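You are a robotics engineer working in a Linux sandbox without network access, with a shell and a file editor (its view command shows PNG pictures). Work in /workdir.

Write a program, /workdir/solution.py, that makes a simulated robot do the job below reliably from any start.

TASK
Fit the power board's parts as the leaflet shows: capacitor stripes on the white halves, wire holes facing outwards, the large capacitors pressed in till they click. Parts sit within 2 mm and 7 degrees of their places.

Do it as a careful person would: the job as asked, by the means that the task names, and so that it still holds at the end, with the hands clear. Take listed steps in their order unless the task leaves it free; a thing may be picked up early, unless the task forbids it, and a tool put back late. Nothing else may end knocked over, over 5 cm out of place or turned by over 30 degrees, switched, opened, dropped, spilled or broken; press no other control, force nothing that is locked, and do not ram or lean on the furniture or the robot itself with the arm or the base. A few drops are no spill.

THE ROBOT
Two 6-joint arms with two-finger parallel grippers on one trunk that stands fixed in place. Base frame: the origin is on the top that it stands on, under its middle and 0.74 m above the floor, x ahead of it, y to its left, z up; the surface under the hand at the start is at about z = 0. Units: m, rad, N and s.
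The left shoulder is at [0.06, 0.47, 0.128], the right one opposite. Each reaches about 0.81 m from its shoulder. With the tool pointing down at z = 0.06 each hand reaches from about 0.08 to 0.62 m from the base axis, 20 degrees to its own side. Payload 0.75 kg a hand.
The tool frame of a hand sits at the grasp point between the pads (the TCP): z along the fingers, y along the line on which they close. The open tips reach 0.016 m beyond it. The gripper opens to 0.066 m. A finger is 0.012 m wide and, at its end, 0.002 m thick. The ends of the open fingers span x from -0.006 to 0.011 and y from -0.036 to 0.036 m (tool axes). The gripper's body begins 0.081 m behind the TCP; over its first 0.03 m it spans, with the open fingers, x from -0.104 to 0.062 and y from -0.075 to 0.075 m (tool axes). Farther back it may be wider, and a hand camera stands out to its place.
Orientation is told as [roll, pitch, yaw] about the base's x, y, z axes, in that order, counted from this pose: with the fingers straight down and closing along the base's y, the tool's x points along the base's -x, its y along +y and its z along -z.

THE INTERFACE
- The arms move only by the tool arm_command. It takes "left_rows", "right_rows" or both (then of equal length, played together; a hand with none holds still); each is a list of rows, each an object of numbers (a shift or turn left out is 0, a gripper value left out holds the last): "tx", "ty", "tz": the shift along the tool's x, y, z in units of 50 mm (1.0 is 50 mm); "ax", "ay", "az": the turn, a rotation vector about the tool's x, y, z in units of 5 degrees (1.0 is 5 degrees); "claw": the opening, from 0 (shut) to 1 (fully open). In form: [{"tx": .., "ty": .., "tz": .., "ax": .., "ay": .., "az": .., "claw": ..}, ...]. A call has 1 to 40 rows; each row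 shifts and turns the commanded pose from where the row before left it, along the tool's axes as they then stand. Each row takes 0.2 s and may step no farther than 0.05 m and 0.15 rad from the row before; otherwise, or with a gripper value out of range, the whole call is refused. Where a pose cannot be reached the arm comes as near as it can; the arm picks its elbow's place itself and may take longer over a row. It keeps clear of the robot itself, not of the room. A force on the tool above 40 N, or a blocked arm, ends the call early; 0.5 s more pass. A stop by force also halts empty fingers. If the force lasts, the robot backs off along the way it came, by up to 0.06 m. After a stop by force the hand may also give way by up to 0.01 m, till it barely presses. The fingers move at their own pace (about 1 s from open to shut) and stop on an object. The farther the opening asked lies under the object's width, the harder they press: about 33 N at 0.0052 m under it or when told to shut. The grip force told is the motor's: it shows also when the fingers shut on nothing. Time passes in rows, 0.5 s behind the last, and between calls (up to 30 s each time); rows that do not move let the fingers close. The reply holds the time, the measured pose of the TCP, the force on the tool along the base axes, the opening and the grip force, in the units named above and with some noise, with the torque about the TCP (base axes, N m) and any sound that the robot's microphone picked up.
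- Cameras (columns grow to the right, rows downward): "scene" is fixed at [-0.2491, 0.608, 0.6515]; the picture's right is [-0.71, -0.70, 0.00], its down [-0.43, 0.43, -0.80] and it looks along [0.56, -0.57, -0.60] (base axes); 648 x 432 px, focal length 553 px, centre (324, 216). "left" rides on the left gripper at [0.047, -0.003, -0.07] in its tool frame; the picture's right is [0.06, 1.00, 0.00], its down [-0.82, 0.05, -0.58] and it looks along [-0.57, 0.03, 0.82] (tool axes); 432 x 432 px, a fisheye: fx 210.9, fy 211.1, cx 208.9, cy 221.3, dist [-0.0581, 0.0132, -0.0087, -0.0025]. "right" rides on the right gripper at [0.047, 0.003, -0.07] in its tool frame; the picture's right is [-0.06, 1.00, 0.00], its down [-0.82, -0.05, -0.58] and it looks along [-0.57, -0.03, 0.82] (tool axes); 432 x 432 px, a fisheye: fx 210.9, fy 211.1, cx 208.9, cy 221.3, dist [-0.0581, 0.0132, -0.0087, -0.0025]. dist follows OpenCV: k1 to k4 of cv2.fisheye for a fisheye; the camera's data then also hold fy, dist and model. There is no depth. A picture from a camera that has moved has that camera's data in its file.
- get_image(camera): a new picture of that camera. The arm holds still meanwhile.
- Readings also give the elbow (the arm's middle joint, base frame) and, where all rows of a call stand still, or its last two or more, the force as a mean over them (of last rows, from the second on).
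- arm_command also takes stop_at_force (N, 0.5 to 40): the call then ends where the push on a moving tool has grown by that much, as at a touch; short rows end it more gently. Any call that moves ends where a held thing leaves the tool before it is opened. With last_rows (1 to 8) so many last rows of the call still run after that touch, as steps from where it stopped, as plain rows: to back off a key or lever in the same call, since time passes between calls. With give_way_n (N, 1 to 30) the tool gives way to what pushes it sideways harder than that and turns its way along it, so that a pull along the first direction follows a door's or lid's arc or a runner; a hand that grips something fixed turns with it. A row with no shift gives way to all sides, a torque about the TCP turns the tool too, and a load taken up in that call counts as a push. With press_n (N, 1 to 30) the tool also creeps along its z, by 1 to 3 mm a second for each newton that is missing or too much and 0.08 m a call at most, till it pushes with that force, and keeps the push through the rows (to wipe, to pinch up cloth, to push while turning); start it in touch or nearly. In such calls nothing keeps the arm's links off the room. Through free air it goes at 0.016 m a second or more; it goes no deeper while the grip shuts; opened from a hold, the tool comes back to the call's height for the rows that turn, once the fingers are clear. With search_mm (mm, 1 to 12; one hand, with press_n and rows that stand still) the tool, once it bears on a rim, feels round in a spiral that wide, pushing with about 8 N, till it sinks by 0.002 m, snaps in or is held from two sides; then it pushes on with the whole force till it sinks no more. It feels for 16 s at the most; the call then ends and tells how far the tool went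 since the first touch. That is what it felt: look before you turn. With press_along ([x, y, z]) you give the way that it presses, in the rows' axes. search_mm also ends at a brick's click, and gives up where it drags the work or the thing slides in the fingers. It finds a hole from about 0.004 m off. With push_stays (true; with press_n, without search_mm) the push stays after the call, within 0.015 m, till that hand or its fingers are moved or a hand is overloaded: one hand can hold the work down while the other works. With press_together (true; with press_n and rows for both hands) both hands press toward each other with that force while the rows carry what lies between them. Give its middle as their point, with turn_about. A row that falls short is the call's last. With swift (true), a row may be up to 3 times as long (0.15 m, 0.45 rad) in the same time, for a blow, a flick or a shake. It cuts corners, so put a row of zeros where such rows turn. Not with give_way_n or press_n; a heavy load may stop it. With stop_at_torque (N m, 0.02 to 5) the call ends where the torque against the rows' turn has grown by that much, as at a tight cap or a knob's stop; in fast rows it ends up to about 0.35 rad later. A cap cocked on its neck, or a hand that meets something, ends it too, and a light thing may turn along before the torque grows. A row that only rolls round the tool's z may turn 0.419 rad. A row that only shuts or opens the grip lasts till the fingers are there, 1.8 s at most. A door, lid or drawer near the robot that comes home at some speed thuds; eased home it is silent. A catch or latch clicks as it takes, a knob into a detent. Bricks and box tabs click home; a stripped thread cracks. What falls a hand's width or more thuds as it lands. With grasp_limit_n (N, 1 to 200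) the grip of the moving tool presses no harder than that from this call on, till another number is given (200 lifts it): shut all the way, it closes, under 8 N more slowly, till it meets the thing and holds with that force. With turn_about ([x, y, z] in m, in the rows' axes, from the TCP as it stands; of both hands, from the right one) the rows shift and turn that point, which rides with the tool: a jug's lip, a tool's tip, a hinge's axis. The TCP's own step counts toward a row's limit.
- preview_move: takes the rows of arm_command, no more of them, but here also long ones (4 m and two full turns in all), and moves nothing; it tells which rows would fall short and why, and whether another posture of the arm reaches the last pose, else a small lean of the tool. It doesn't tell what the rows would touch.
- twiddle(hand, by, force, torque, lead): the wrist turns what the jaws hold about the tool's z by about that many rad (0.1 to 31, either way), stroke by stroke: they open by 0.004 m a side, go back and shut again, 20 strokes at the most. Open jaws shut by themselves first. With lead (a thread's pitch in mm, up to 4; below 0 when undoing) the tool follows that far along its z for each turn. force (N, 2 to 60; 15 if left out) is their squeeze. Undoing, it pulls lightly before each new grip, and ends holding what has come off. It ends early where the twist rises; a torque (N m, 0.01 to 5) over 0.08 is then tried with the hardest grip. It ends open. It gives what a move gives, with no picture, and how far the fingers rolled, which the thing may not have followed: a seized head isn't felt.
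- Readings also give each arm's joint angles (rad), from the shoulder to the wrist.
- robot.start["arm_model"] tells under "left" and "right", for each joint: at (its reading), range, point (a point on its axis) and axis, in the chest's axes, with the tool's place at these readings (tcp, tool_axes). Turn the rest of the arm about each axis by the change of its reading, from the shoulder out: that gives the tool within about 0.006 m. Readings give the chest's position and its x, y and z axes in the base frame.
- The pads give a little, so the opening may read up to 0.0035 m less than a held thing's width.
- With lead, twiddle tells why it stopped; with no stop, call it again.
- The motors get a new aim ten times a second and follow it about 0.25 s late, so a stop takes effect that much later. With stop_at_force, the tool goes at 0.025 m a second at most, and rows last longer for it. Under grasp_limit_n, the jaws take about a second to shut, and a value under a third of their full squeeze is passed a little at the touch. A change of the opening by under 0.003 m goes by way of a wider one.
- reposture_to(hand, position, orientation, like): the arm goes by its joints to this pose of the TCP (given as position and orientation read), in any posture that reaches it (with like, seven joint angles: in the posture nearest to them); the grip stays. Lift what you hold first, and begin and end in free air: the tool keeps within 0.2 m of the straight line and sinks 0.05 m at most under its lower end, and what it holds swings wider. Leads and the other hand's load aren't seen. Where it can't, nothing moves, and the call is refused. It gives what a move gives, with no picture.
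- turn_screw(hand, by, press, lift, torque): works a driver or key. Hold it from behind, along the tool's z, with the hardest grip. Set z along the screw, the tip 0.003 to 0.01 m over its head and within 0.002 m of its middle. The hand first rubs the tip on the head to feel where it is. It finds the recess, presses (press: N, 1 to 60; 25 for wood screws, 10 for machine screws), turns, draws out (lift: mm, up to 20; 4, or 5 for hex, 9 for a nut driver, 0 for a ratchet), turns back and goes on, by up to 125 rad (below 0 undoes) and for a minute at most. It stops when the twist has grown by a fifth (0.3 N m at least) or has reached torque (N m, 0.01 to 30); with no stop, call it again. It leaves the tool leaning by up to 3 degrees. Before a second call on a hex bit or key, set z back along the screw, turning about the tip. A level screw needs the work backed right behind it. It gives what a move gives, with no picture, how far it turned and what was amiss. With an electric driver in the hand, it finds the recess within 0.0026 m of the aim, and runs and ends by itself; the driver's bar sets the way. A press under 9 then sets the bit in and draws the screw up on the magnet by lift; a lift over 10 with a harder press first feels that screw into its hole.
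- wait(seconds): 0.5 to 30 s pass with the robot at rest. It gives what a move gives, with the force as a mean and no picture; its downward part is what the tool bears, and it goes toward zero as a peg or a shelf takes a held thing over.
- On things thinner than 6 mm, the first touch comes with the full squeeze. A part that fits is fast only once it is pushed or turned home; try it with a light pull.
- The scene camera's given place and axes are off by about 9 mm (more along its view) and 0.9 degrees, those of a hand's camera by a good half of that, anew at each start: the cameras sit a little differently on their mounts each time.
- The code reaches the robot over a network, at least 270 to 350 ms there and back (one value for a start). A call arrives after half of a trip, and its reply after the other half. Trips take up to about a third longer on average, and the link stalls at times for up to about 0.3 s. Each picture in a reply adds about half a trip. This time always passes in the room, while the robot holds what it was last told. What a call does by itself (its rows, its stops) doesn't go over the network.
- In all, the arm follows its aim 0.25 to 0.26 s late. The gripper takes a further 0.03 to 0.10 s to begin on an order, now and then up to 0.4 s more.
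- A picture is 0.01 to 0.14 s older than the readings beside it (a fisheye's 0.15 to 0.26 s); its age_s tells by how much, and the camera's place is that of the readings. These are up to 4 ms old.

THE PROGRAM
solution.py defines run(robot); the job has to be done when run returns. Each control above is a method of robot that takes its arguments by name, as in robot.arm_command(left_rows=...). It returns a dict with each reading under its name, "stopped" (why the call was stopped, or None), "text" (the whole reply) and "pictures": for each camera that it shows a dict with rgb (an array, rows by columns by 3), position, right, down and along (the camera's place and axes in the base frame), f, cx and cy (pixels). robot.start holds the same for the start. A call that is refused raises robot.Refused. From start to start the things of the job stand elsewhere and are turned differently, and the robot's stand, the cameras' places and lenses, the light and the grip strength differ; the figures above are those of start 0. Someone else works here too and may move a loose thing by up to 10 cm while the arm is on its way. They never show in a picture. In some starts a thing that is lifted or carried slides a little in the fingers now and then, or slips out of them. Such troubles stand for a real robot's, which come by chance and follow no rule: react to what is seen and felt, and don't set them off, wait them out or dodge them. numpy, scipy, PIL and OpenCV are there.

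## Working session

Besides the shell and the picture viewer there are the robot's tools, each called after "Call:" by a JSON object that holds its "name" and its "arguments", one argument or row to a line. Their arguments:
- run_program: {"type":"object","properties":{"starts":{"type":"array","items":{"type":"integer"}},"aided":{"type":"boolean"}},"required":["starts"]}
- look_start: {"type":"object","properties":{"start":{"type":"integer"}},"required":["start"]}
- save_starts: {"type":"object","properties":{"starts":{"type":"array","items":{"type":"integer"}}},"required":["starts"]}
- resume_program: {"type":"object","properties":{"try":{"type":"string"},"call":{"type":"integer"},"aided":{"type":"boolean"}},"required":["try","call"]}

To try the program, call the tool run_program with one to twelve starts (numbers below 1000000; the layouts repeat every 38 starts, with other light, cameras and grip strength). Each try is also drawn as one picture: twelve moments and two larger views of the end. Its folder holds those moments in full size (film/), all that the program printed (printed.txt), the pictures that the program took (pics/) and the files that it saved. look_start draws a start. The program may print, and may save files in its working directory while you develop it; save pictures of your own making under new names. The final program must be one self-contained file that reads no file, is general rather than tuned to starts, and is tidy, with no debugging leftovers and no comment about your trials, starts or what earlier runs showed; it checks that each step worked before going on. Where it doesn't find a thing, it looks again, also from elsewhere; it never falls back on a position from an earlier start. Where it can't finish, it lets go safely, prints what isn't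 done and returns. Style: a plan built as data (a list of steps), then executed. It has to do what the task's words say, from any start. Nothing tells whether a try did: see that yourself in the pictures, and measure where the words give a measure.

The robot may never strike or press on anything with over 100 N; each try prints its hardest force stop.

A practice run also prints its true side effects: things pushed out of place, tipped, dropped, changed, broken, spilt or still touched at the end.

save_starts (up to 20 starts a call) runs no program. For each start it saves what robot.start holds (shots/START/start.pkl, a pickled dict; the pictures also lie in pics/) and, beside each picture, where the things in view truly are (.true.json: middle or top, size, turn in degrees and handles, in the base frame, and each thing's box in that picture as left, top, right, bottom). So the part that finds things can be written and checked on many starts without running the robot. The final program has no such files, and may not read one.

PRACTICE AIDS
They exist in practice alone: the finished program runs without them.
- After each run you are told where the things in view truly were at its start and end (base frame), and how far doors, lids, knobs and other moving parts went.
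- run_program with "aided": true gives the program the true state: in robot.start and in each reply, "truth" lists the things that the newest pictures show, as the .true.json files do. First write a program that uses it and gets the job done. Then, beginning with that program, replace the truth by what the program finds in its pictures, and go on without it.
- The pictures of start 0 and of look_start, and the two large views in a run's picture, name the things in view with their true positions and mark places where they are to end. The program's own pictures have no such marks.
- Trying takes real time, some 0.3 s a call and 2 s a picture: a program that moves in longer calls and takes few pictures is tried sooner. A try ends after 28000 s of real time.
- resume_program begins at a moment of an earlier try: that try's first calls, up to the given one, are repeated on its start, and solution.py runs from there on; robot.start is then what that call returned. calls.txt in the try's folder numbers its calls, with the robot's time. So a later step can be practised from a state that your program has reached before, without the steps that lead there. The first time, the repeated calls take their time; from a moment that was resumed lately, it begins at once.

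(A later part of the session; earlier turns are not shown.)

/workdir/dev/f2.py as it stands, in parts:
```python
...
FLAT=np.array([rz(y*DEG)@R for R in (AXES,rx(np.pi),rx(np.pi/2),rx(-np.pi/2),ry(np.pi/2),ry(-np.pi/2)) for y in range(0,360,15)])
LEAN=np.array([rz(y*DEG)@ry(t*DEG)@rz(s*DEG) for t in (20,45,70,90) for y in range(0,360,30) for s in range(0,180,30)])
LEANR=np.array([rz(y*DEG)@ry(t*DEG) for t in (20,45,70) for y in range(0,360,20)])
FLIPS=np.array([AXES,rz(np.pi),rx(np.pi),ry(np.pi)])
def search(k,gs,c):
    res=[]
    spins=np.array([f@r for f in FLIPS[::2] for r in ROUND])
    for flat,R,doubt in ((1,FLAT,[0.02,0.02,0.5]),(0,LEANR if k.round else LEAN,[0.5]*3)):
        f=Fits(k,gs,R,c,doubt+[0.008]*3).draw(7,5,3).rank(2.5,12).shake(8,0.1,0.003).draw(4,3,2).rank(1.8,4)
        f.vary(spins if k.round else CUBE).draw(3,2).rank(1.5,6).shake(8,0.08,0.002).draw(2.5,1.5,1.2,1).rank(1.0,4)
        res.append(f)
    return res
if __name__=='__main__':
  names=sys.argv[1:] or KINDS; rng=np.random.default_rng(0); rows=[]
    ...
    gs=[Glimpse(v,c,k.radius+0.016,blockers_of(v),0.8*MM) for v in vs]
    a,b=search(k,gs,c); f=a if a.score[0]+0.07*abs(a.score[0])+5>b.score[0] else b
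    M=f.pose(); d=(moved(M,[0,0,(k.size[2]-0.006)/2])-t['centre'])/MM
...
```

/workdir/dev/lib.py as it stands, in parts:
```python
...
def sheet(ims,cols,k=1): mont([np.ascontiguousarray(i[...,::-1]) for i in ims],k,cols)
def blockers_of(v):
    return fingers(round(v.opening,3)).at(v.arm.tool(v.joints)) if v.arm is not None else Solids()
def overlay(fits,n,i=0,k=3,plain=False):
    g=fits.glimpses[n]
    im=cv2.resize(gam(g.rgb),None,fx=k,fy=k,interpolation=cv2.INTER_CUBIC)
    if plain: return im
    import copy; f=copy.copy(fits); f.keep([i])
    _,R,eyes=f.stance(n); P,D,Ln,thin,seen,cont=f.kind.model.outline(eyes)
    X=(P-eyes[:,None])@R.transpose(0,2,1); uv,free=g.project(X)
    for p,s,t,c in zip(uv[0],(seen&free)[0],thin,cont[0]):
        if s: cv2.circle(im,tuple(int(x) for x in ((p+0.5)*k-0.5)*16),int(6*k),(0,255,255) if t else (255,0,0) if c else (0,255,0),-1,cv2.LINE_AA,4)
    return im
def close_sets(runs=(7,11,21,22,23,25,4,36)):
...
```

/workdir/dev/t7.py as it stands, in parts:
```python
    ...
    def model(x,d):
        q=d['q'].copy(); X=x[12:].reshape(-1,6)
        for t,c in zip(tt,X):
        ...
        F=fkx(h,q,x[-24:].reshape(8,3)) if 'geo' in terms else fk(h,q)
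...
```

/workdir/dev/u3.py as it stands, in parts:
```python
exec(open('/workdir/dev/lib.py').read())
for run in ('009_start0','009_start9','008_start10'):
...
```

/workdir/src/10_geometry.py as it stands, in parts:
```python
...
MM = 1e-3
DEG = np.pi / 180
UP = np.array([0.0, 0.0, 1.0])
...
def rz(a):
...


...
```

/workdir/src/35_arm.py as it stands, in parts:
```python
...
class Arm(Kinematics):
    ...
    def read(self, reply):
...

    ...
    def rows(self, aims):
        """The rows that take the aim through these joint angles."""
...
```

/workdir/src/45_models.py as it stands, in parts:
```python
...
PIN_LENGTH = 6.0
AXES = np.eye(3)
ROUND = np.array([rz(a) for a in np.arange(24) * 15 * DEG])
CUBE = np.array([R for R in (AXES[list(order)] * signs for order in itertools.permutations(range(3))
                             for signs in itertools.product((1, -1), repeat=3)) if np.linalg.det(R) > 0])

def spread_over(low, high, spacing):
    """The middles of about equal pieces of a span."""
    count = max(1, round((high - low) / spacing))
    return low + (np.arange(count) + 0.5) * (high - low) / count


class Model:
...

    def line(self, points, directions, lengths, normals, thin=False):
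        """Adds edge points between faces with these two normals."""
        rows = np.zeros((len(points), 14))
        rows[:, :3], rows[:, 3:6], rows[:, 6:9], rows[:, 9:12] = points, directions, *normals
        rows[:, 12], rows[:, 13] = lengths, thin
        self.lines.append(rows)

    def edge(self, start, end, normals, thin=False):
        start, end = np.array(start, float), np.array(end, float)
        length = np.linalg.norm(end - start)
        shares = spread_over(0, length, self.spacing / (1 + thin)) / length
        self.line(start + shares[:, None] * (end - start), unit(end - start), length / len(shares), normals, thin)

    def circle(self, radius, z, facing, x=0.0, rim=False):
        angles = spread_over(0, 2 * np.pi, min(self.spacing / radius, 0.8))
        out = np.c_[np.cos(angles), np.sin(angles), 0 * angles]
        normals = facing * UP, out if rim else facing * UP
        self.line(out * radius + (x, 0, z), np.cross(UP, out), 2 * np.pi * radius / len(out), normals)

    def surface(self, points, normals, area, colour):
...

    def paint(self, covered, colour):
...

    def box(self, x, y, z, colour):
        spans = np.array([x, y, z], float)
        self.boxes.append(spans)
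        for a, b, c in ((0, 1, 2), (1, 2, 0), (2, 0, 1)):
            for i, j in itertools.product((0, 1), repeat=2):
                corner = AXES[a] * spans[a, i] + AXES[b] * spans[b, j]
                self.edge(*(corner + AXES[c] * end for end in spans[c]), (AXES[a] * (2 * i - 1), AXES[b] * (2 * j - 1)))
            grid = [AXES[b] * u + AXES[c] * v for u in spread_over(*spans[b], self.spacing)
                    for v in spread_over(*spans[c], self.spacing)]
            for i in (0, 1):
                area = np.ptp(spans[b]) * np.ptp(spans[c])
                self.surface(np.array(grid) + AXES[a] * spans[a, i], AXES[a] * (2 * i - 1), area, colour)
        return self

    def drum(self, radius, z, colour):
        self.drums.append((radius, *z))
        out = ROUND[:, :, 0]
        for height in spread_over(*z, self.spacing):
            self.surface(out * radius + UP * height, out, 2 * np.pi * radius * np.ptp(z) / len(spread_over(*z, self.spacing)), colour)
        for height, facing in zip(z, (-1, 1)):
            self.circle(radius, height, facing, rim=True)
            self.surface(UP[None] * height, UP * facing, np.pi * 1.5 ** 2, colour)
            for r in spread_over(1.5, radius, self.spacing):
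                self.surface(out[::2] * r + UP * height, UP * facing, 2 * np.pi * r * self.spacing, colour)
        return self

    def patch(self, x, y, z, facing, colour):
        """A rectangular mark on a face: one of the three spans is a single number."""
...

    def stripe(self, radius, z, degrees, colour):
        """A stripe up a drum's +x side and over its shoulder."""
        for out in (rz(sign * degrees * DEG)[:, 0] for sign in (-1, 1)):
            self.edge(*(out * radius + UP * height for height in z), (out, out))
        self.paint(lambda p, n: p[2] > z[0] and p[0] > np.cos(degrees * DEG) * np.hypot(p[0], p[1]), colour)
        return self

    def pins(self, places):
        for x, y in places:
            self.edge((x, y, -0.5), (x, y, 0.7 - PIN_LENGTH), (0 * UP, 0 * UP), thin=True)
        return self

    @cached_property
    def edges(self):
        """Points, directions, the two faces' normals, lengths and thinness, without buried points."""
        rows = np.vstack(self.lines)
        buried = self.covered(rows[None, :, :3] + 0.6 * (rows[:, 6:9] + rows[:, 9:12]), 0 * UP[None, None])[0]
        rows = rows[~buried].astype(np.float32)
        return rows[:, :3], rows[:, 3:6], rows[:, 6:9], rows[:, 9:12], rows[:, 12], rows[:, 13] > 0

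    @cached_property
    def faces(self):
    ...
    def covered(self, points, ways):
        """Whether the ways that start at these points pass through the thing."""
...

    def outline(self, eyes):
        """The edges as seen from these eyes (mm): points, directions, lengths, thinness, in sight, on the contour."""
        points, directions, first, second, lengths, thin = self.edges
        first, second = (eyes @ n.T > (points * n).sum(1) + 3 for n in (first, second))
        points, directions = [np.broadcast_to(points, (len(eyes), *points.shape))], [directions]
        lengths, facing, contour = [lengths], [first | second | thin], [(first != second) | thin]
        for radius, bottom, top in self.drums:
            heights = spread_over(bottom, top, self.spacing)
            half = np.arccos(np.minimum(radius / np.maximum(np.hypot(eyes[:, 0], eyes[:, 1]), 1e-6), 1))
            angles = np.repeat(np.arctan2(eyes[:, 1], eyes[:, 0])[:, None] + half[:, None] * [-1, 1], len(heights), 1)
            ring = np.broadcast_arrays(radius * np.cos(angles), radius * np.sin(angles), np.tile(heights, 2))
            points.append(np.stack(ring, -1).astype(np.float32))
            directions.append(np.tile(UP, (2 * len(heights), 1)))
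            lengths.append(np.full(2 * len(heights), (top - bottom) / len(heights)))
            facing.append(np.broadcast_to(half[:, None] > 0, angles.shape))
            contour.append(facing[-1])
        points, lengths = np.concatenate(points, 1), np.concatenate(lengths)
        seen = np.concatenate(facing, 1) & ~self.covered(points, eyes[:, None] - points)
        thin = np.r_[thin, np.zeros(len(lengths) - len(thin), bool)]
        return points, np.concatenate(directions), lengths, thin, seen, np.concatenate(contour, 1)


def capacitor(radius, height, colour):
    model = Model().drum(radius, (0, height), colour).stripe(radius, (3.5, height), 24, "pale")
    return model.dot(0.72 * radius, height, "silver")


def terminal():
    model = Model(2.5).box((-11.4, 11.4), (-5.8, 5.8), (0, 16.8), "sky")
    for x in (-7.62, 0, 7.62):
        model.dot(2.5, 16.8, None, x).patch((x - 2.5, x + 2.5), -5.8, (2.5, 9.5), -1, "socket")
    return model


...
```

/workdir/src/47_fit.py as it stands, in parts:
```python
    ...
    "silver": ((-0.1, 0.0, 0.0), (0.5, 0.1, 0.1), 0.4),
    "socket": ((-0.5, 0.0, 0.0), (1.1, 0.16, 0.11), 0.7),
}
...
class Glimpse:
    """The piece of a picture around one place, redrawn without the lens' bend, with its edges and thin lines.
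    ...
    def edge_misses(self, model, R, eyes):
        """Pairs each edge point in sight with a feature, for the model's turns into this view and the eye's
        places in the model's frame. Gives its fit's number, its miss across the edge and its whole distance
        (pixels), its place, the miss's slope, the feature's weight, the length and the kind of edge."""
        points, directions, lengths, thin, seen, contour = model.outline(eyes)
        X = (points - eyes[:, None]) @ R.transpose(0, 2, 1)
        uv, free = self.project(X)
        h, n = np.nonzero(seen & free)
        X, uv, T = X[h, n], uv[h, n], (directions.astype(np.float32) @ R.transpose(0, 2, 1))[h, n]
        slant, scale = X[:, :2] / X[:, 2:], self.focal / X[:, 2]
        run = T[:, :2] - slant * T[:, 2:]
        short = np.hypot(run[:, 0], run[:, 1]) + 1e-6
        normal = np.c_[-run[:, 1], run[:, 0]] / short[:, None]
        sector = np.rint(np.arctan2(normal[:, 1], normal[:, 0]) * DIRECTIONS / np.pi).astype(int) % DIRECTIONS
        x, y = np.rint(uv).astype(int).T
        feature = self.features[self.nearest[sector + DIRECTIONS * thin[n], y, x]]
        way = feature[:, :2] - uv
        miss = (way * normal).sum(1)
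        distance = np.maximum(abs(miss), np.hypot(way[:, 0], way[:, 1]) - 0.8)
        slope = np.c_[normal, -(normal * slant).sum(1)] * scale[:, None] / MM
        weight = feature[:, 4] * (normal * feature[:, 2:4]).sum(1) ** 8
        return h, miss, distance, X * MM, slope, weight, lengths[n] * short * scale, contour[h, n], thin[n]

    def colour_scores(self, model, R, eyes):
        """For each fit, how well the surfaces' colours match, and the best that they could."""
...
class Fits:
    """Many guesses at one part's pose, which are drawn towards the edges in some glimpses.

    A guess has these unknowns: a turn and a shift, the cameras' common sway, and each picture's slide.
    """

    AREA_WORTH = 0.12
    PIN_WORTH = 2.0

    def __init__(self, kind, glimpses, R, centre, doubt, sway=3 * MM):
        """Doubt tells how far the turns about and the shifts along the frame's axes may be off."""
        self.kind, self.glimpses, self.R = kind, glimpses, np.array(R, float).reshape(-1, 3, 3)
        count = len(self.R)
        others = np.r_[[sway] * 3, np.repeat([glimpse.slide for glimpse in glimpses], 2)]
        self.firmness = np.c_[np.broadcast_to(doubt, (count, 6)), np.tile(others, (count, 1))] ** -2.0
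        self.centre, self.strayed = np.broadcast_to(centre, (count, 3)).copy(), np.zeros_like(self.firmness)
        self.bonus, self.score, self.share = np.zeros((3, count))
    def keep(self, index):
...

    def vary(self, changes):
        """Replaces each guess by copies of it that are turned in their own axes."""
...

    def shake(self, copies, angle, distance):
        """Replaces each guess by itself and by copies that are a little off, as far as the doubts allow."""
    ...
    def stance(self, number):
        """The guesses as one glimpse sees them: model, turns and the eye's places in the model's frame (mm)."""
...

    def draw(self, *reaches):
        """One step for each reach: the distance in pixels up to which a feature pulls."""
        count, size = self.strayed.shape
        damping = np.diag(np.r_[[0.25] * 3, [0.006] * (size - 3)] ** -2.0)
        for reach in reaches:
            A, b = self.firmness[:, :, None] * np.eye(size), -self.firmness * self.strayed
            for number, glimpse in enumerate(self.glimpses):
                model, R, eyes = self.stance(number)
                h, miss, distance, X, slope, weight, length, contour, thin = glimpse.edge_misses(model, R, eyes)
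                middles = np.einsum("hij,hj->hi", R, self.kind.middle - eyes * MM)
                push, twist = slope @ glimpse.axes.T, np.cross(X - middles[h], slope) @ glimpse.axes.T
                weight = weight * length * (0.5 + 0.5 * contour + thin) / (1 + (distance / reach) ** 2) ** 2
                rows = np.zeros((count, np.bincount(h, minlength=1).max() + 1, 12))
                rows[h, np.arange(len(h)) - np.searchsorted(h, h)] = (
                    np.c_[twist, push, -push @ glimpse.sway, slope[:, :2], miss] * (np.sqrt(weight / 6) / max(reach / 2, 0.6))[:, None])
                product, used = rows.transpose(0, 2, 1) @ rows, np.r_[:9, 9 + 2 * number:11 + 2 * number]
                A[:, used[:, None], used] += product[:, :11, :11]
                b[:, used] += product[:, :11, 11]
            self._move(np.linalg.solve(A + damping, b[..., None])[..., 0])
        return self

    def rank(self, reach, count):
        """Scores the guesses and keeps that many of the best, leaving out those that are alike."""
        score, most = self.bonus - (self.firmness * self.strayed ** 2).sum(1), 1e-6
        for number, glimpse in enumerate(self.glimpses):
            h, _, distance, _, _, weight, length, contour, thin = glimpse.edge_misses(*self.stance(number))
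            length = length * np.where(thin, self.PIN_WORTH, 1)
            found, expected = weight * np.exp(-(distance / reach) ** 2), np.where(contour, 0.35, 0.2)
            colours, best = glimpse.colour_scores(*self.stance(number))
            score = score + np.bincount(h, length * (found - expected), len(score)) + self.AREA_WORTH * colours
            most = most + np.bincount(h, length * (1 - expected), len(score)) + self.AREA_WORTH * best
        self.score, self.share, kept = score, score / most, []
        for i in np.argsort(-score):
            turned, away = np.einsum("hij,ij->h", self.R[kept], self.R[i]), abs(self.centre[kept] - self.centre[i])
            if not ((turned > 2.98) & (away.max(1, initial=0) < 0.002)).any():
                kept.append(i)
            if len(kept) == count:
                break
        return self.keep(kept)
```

View /workdir/tmp/m.png

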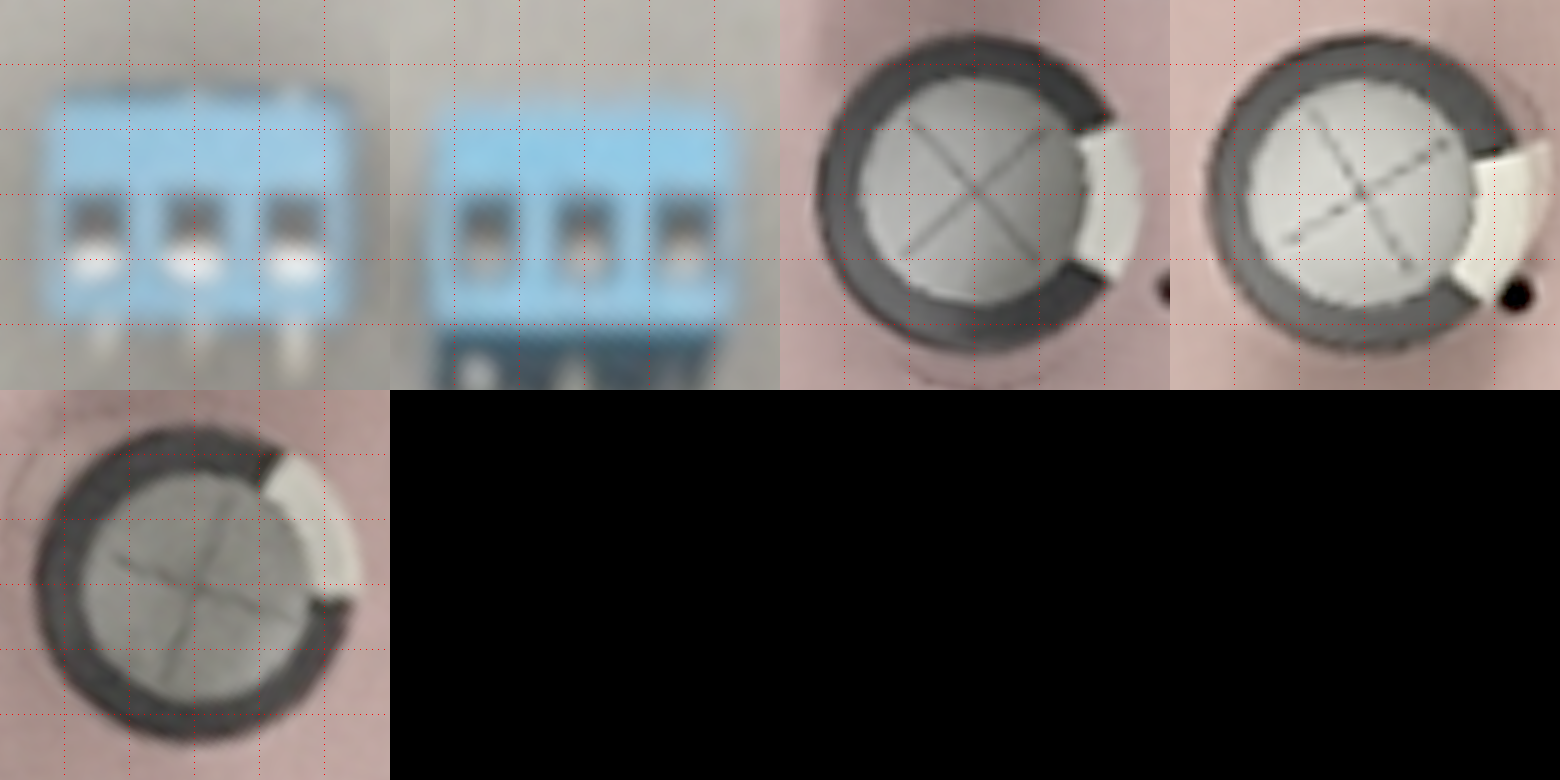

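```bash
cd /workdir; python - <<'E'
p='src/45_models.py'; s=open(p).read()
s=s.replace('''def spread_over(''','''FOLD, CONTOUR, MARK, PIN = range(4)


def spread_over(''')
s=s.replace('''    def line(self, points, directions, lengths, normals, thin=False):''','''    def line(self, points, directions, lengths, normals, sort):''')
s=s.replace("rows[:, 12], rows[:, 13] = lengths, thin","rows[:, 12], rows[:, 13] = lengths, sort")
s=s.replace('''    def edge(self, start, end, normals, thin=False):''','''    def edge(self, start, end, normals, sort=MARK):''')
s=s.replace("self.spacing / (1 + thin)) / length","self.spacing / (1 + (sort == PIN))) / length").replace("length / len(shares), normals, thin)","length / len(shares), normals, sort)")
s=s.replace("2 * np.pi * radius / len(out), normals)","2 * np.pi * radius / len(out), normals, FOLD if rim else MARK)")
s=s.replace("(AXES[a] * (2 * i - 1), AXES[b] * (2 * j - 1)))","(AXES[a] * (2 * i - 1), AXES[b] * (2 * j - 1)), FOLD)")
s=s.replace("self.surface(out[::2] * r + UP * height,","self.surface(out[::1 if r > 5 else 3] * r + UP * height,")
a=s.index("    def stripe("); b=s.index("    @cached_property\n    def edges")
s=s[:a]+'''    def stripe(self, radii, z, degrees, colour):
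        """A stripe up a drum's +x side and over its shoulder."""
        for out in (rz(sign * degrees * DEG)[:, 0] for sign in (-1, 1)):
            self.edge(*(out * radii[1] + UP * height for height in z), (out, out))
            self.edge(*(out * radius + UP * z[1] for radius in radii), (UP, UP))
        self.paint(lambda p, n: p[2] > z[0] and p[0] > np.cos(degrees * DEG) * np.hypot(p[0], p[1]), colour)
        return self

    def pins(self, places):
        for x, y in places:
            self.edge((x, y, -0.5), (x, y, 0.5 - PIN_LENGTH), (0 * UP, 0 * UP), PIN)
        return self

'''+s[b:]
s=s.replace("lengths and thinness, without buried points","lengths and sorts, without buried points").replace("rows[:, 12], rows[:, 13] > 0","rows[:, 12], rows[:, 13].astype(int)")
a=s.index("    def outline("); b=s.index("def capacitor(")
s=s[:a]+'''    def outline(self, eyes):
        """The edges as seen from these eyes (mm): points, directions, lengths, sorts, and which are in sight."""
        points, directions, first, second, lengths, sorts = self.edges
        first, second = (eyes @ n.T > (points * n).sum(1) + 0.06 * np.linalg.norm(eyes, axis=1)[:, None] for n in (first, second))
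        points, directions, lengths = [np.broadcast_to(points, (len(eyes), *points.shape))], [directions], [lengths]
        facing, sorts = [first | second | (sorts == PIN)], [sorts + (first != second)]
        for radius, bottom, top in self.drums:
            heights = spread_over(bottom, top, self.spacing)
            half = np.arccos(np.minimum(radius / np.maximum(np.hypot(eyes[:, 0], eyes[:, 1]), 1e-6), 1))
            angles = np.repeat(np.arctan2(eyes[:, 1], eyes[:, 0])[:, None] + half[:, None] * [-1, 1], len(heights), 1)
            ring = np.broadcast_arrays(radius * np.cos(angles), radius * np.sin(angles), np.tile(heights, 2))
            points.append(np.stack(ring, -1).astype(np.float32))
            directions.append(np.tile(UP, (2 * len(heights), 1)))
            lengths.append(np.full(2 * len(heights), (top - bottom) / len(heights)))
            facing.append(np.broadcast_to(half[:, None] > 0, angles.shape))
            sorts.append(np.full(angles.shape, CONTOUR))
        points = np.concatenate(points, 1)
        seen = np.concatenate(facing, 1) & ~self.covered(points, eyes[:, None] - points)
        return points, np.concatenate(directions), np.concatenate(lengths), np.concatenate(sorts, 1), seen


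'''+s[b:]
s=s.replace('''.stripe(radius, (3.5, height), 24, "pale")''','''.stripe((0.72 * radius, radius), (3.5, height), 29, "pale")''')
s=s.replace('''.patch((x - 2.5, x + 2.5), -5.8, (2.5, 9.5), -1, "socket")''','''.patch((x - 2.1, x + 2.1), -5.8, (3.3, 9.7), -1, "socket")''')
open(p,'w').write(s)
p='src/47_fit.py'; s=open(p).read()
s=s.replace("points, directions, lengths, thin, seen, contour = model.outline(eyes)","points, directions, lengths, sorts, seen = model.outline(eyes)")
s=s.replace("DIRECTIONS * thin[n]","DIRECTIONS * (sorts[h, n] == PIN)").replace("lengths[n] * short * scale, contour[h, n], thin[n]","lengths[n] * short * scale, sorts[h, n]").replace("the length and the kind of edge","the length and the sort of edge")
s=s.replace("weight, length, contour, thin = glimpse","weight, length, sort = glimpse").replace("(0.5 + 0.5 * contour + thin)","self.PULL[sort]")
s=s.replace("length * np.where(thin, self.PIN_WORTH, 1)","length * self.WORTH[sort]").replace("np.where(contour, 0.35, 0.2)","self.EXPECTED[sort]")
s=s.replace("    PIN_WORTH = 2.0\n","    PULL = np.array([0.5, 1.0, 1.0, 1.5])\n    WORTH = np.array([0.8, 1.0, 1.5, 2.5])\n    EXPECTED = np.array([0.25, 0.4, 0.35, 0.15])\n")
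s=s.replace('''"socket": ((-0.5, 0.0, 0.0), (1.1, 0.16, 0.11), 0.7)''','''"socket": ((-0.4, -0.03, 0.02), (1.1, 0.17, 0.11), 1.0)''')
open(p,'w').write(s)
p='dev/lib.py'; s=open(p).read()
s=s.replace("P,D,Ln,thin,seen,cont=f.kind.model.outline(eyes)","P,D,Ln,sorts,seen=f.kind.model.outline(eyes)").replace("for p,s,t,c in zip(uv[0],(seen&free)[0],thin,cont[0]):","for p,s,t in zip(uv[0],(seen&free)[0],sorts[0]):").replace("(0,255,255) if t else (255,0,0) if c else (0,255,0)","[(0,255,0),(255,0,0),(255,255,0),(0,255,255)][t]")
open(p,'w').write(s)
p='dev/f2.py'; s=open(p).read()
a=s.index("def search"); b=s.index("if __name__")
s=s[:a]+'''SPINS=np.array([f@r for f in FLIPS[::2] for r in ROUND])
def search(k,gs,c):
    R=FLAT[np.r_[0,24,96:120]] if k.round else FLAT
    low=((k.solids.corners.reshape(-1,3)-k.middle)@R[:,2].T).min(0)
    if k.round: low=np.where(abs(R[:,2,2])<0.5,-k.size[0]/2,low)
    up=R[:,2,2]>0.9
    z=np.r_[-low,0.012-low,0.006-low[up]]; R=np.vstack([R,R,R[up]])
    a=Fits(k,gs,R,np.c_[np.tile(c[:2],(len(z),1)),z],[0.02,0.02,0.5,0.008,0.008,0.0006]).draw(7,5,3).rank(2.5,16).shake(8,0.1,0.003).draw(4,3,2).rank(1.8,6)
    if k.round: a.vary(ROUND).draw(3,2).rank(1.5,12)
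    a.shake(6,0.08,0.002).draw(2.5,1.5,1.2,1).rank(1.0,4)
    b=Fits(k,gs,LEANR if k.round else LEAN,c,[0.5]*3+[0.008]*3).draw(7,5,3).rank(2.5,12).shake(8,0.1,0.003).draw(4,3,2).rank(1.8,4)
    b.vary(SPINS if k.round else CUBE).draw(3,2).rank(1.5,6).shake(8,0.08,0.002).draw(2.5,1.5,1.2,1).rank(1.0,4)
    return a,b
'''+s[b:]
s=s.replace("0.07*abs(a.score[0])+5","0.12*abs(a.score[0])+5")
open(p,'w').write(s)
E
cd dev; time python f2.py
```

```text
0 7 heat sink [0.406, -0.131, 0.007] 93.0 90 | e [ 4.9  0.  -0.7] tilt 90 dy 180 flat [711. 681. 672. 557.] [551. 535. 518. 489.] 0.49
1 11 power relay [0.115, -0.129, 0.016] 20.0 0 | e [-0.3 -2.2  1.1] tilt 180 dy -1 flat [142. 133.  76.  73.] [113.  91.  78.  69.] 0.39
2 21 film capacitor [0.145, 0.1, 0.006] 146.0 90 | e [ 4.   5.  -0.8] tilt 90 dy -1 flat [610. 610. 405. 388.] [647. 645. 610. 609.] 0.78
3 21 large capacitor [0.298, 0.067, 0.02] 19.0 46 | e [-4.5  0.6 -7.3] tilt 90 dy -15 flat [416. 414. 406. 382.] [400. 383. 378. 375.] 0.41
4 21 power relay [0.403, 0.0, 0.016] -163.0 0 | e [-1.3 -1.3  6.5] tilt 180 dy -180 lean [96. 48. 37. 30.] [243. 113. 113. 104.] 0.47
5 21 heat sink [0.115, -0.207, 0.007] -174.0 90 | e [-1.1  0.8 -4.6] tilt 70 dy 5 lean [211. 177. 118. 103.] [319. 308. 285. 276.] 0.23
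6 22 buzzer [0.066, -0.088, 0.01] 103.0 0 | e [-23.2  -1.1   7.5] tilt 90 dy 0 flat [-107. -128. -129. -142.] [-215. -225. -226. -227.] -0.37
7 22 heat sink [0.416, -0.137, 0.007] -95.0 90 | e [-2.4  0.5 -4.6] tilt 89 dy 179 flat [764. 753. 724. 672.] [796. 784. 723. 698.] 0.54
8 22 small capacitor [0.355, -0.16, 0.008] -64.0 90 | e [ 3.6  0.1 -3.5] tilt 91 dy -1 flat [294. 280. 272. 267.] [292. 279. 269. 268.] 0.63
9 22 power relay [0.479, -0.282, 0.018] -118.0 17 | e [ 2.4 -0.1  3.5] tilt 87 dy 2 lean [157. 149. 124. 123.] [213. 195. 163. 155.] 0.44
10 23 power relay [0.451, -0.203, 0.016] 98.0 0 | e [ 1.  -2.2  0.1] tilt 15 dy 1 lean [82. 66. 32. 15.] [118.  86.  81.  46.] 0.29
11 25 power relay [0.394, 0.393, 0.016] 137.0 0 | e [0.  0.5 5. ] tilt 0 dy 0 flat [172. 146. 137. 134.] [169. 131. 125. 124.] 0.41
12 25 small capacitor [0.532, 0.342, 0.008] 175.0 90 | e [ 0.   1.  -0.1] tilt 90 dy 179 flat [237. 226. 225. 221.] [241. 240. 234. 218.] 0.45
13 25 screw terminal [0.189, 0.184, 0.006] 103.0 90 | e [-0.  -1.4  0.6] tilt 91 dy 179 lean [59. 53. 34. 27.] [237. 141. 116. 110.] 0.42
14 25 power relay [0.53, -0.284, 0.016] 97.0 0 | e [-4.4 -0.7  3. ] tilt 3 dy -0 lean [147.  97.  87.  73.] [185. 136. 134. 128.] 0.48
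15 4 small capacitor [0.139, -0.144, 0.008] 64.0 90 | e [0.1 1.4 0.1] tilt 90 dy -179 flat [252. 250. 247. 243.] [264. 239. 236. 223.] 0.49
16 4 heat sink [0.274, -0.236, 0.028] 6.0 0 | e [-1.2  0.3  6.4] tilt 179 dy 180 flat [460. 382. 333. 313.] [236. 198. 196. 196.] 0.31
17 36 power relay [0.441, 0.257, 0.016] -135.0 0 | e [-0.9  3.4  5.9] tilt 180 dy 1 lean [248. 221. 211. 130.] [364. 354. 271. 267.] 0.69
bad 18 of 111 time 0.5616230962432432
film capacitor [0.43 0.66 0.7  0.78]
buzzer [-0.37  0.37  0.52  0.72]
screw terminal [0.39 0.42 0.43 0.77]
choke [0.43 0.48 0.49 0.62]
small capacitor [0.39 0.44 0.45 0.68]
power relay [0.29 0.36 0.39 0.79]
transformer [0.49 0.62 0.63 0.67]
heat sink [0.23 0.31 0.4  0.54]
large capacitor [0.41 0.42 0.42 0.65]
real	1m3.558s
user	1m2.226s
sys	0m1.235s
```

View /workdir/tmp/m.png

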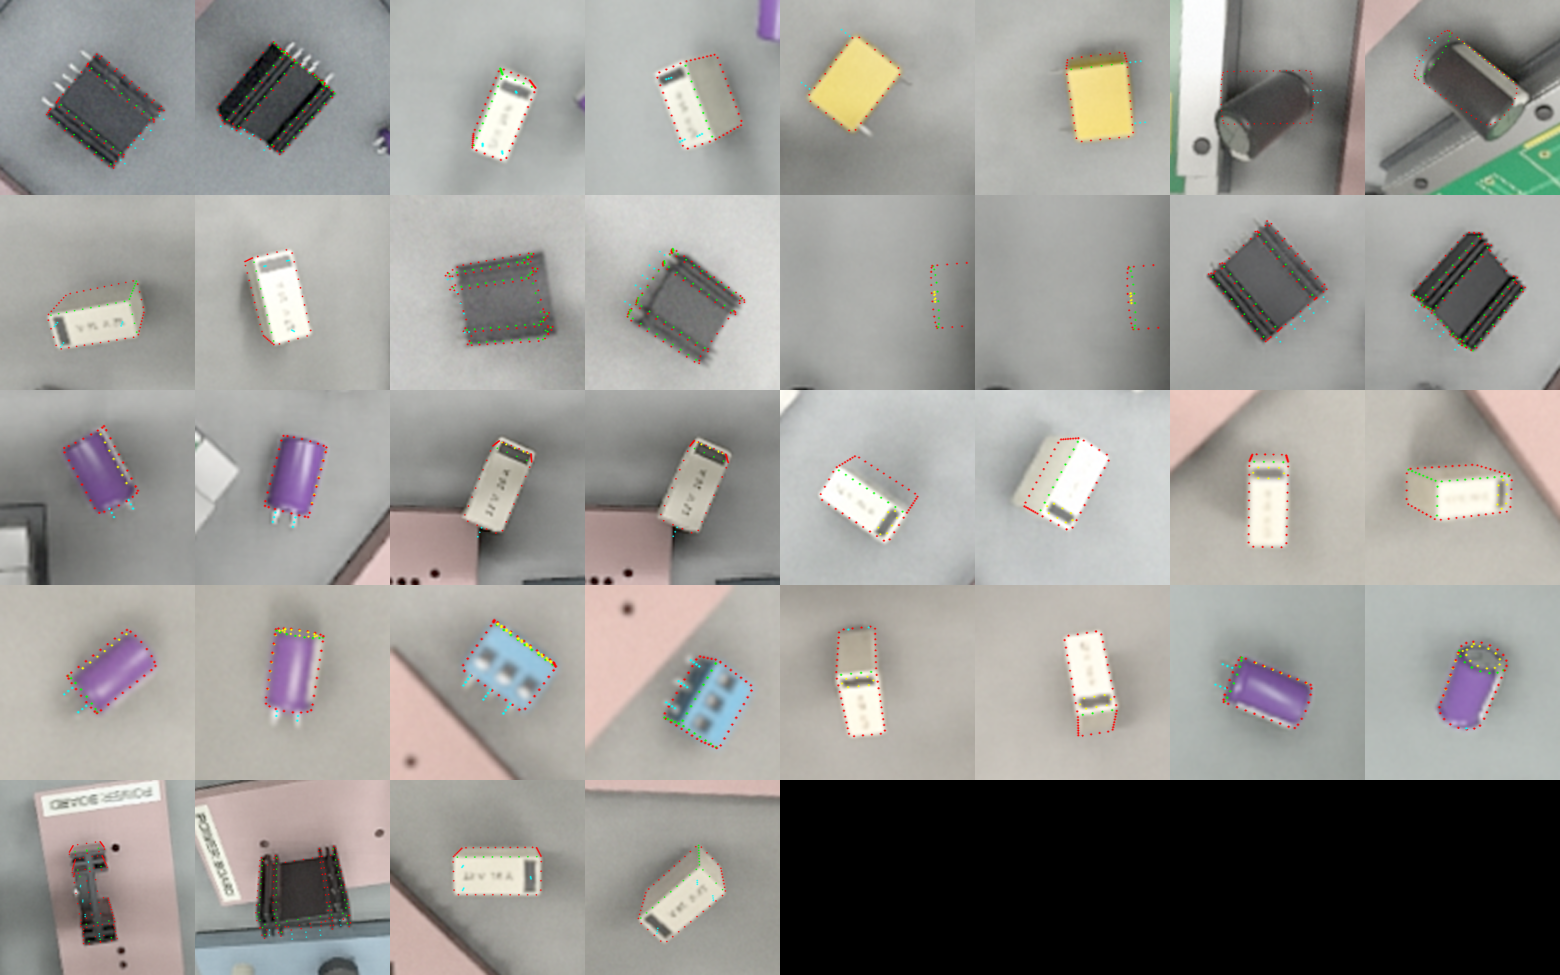

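```bash
cd /workdir/dev; cat >> lib.py <<'E'
def explain(f,i=0):
    import copy; f=copy.copy(f); f.keep([i]); s='prior %.0f'%-(f.firmness*f.strayed**2).sum()
    for n,g in enumerate(f.glimpses):
        h,_,d,_,_,w,l,sort=g.edge_misses(*f.stance(n)); fo=w*np.exp(-d**2)
        s+=' |'+''.join(' %s %.0f/%.0f'%('FCMP'[j],(fo*l)[sort==j].sum(),l[sort==j].sum()) for j in range(4))+' col %.0f/%.0f'%tuple(x[0] for x in g.colour_scores(*f.stance(n)))
    print('%.0f'%f.score[0],s,(f.strayed[0,9:]/MM).round(1))
E
cat > v6.py <<'E'
from lib import *
from f2 import *
ims=[]
for run,t,vs,_ in close_sets((21,25)):
    if (run,t['centre'][0]) not in ((21,0.403),(25,0.189),(25,0.394),(21,0.145)): continue
    k=KINDS[t['name']]; c=np.array(t['centre']); gs=[Glimpse(v,c,k.radius+0.016,blockers_of(v),0.8*MM) for v in vs]
    a,b=search(k,gs,c); print(t['name']); 
    f=Fits(k,gs,b.R[0],b.centre[0],[0.1]*3+[0.003]*3).vary(FLIPS).draw(3,2,1.5,1).rank(1,4)
    for i in range(4): explain(f,i); ims.append(cv2.resize(overlay(f,0,i),(300,300),interpolation=cv2.INTER_AREA))
    explain(a); ims.append(cv2.resize(overlay(a,0),(300,300),interpolation=cv2.INTER_AREA))
sheet(ims,5)
E
python v6.py
```

```text
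film capacitor
656 prior -1 | F 0/0 C 160/174 M 0/0 P 10/18 col 1875/1892 | F 37/38 C 145/178 M 0/0 P 7/19 col 1812/1960 [-0.3  0.6  0.2  0.5]
656 prior -1 | F 0/0 C 160/174 M 0/0 P 10/18 col 1875/1892 | F 37/38 C 145/178 M 0/0 P 7/19 col 1812/1960 [-0.3  0.6  0.2  0.5]
619 prior -1 | F 0/0 C 160/174 M 0/0 P 0/19 col 1876/1895 | F 38/38 C 149/177 M 0/0 P 0/19 col 1816/1958 [-0.3  0.7  0.2  0.5]
619 prior -1 | F 0/0 C 160/174 M 0/0 P 0/19 col 1876/1895 | F 38/38 C 149/177 M 0/0 P 0/19 col 1816/1958 [-0.3  0.7  0.2  0.5]
651 prior -4 | F 0/0 C 161/175 M 0/0 P 9/19 col 1887/1907 | F 38/39 C 145/178 M 0/0 P 6/19 col 1821/1974 [-0.3  0.5  0.3  0.2]
power relay
347 prior -0 | F 75/98 C 120/190 M 49/52 P 0/0 col 603/693 | F 49/61 C 147/182 M 54/58 P 0/0 col -58/606 [ 0.1 -0.  -0.1 -0.1]
246 prior -0 | F 75/98 C 119/190 M 0/0 P 0/14 col 529/680 | F 50/61 C 146/182 M 0/0 P 0/7 col 43/591 [ 0.1 -0.  -0.2 -0.1]
246 prior -0 | F 75/98 C 119/190 M 0/0 P 0/13 col 528/680 | F 50/61 C 147/182 M 0/0 P 0/8 col 43/591 [ 0.1 -0.  -0.2 -0.1]
140 prior -0 | F 69/98 C 120/190 M 0/55 P 0/0 col 302/694 | F 49/61 C 146/182 M 3/57 P 0/0 col -187/605 [ 0.  -0.  -0.1 -0.1]
345 prior -0 | F 74/98 C 120/190 M 49/52 P 0/0 col 603/692 | F 49/61 C 147/182 M 54/58 P 0/0 col -58/605 [ 0.   0.  -0.1 -0.1]
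power relay
169 prior -0 | F 10/22 C 89/142 M 28/46 P 0/0 col 149/331 | F 43/78 C 98/152 M 27/40 P 0/0 col 186/425 [ 0.2 -0.2 -0.3 -0.2]
125 prior -1 | F 0/0 C 107/138 M 0/0 P 1/3 col 102/317 | F 28/79 C 100/153 M 0/0 P 0/15 col 174/420 [ 0.3 -0.1 -0.2 -0.3]
117 prior -1 | F 16/22 C 92/141 M 0/0 P 0/5 col 104/319 | F 29/79 C 101/153 M 0/0 P 0/14 col 172/420 [ 0.3 -0.2 -0.3 -0.3]
51 prior -1 | F 10/22 C 89/142 M 0/45 P 0/0 col -23/332 | F 36/79 C 101/153 M 1/43 P 0/0 col 88/428 [ 0.4 -0.3 -0.4 -0.4]
171 prior -4 | F 11/22 C 94/144 M 26/47 P 0/0 col 150/340 | F 51/79 C 102/154 M 24/40 P 0/0 col 186/429 [ 0.4 -0.8 -1.  -0.5]
screw terminal
247 prior -1 | F 24/34 C 52/121 M 24/45 P 10/21 col 698/904 | F 28/35 C 68/126 M 0/0 P 6/20 col 652/1037 [ 0.5  0.1  0.  -0.5]
246 prior -1 | F 0/0 C 68/118 M 52/95 P 9/21 col 633/703 | F 29/65 C 71/126 M 37/86 P 6/20 col 468/880 [ 0.4  0.3  0.3 -0.4]
180 prior -1 | F 24/34 C 55/121 M 0/0 P 0/22 col 714/924 | F 30/35 C 67/127 M 2/54 P 0/9 col 664/943 [ 0.4 -0.1 -0.1 -0.4]
80 prior -1 | F 7/34 C 63/121 M 33/95 P 0/22 col 371/737 | F 31/35 C 66/127 M 27/140 P 0/9 col 279/792 [ 0.4  0.1  0.1 -0.4]
268 prior -2 | F 21/34 C 57/120 M 79/139 P 9/21 col 637/703 | F 35/65 C 74/126 M 37/86 P 7/20 col 466/867 [ 0.3  0.6  0.7 -0.3]
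```

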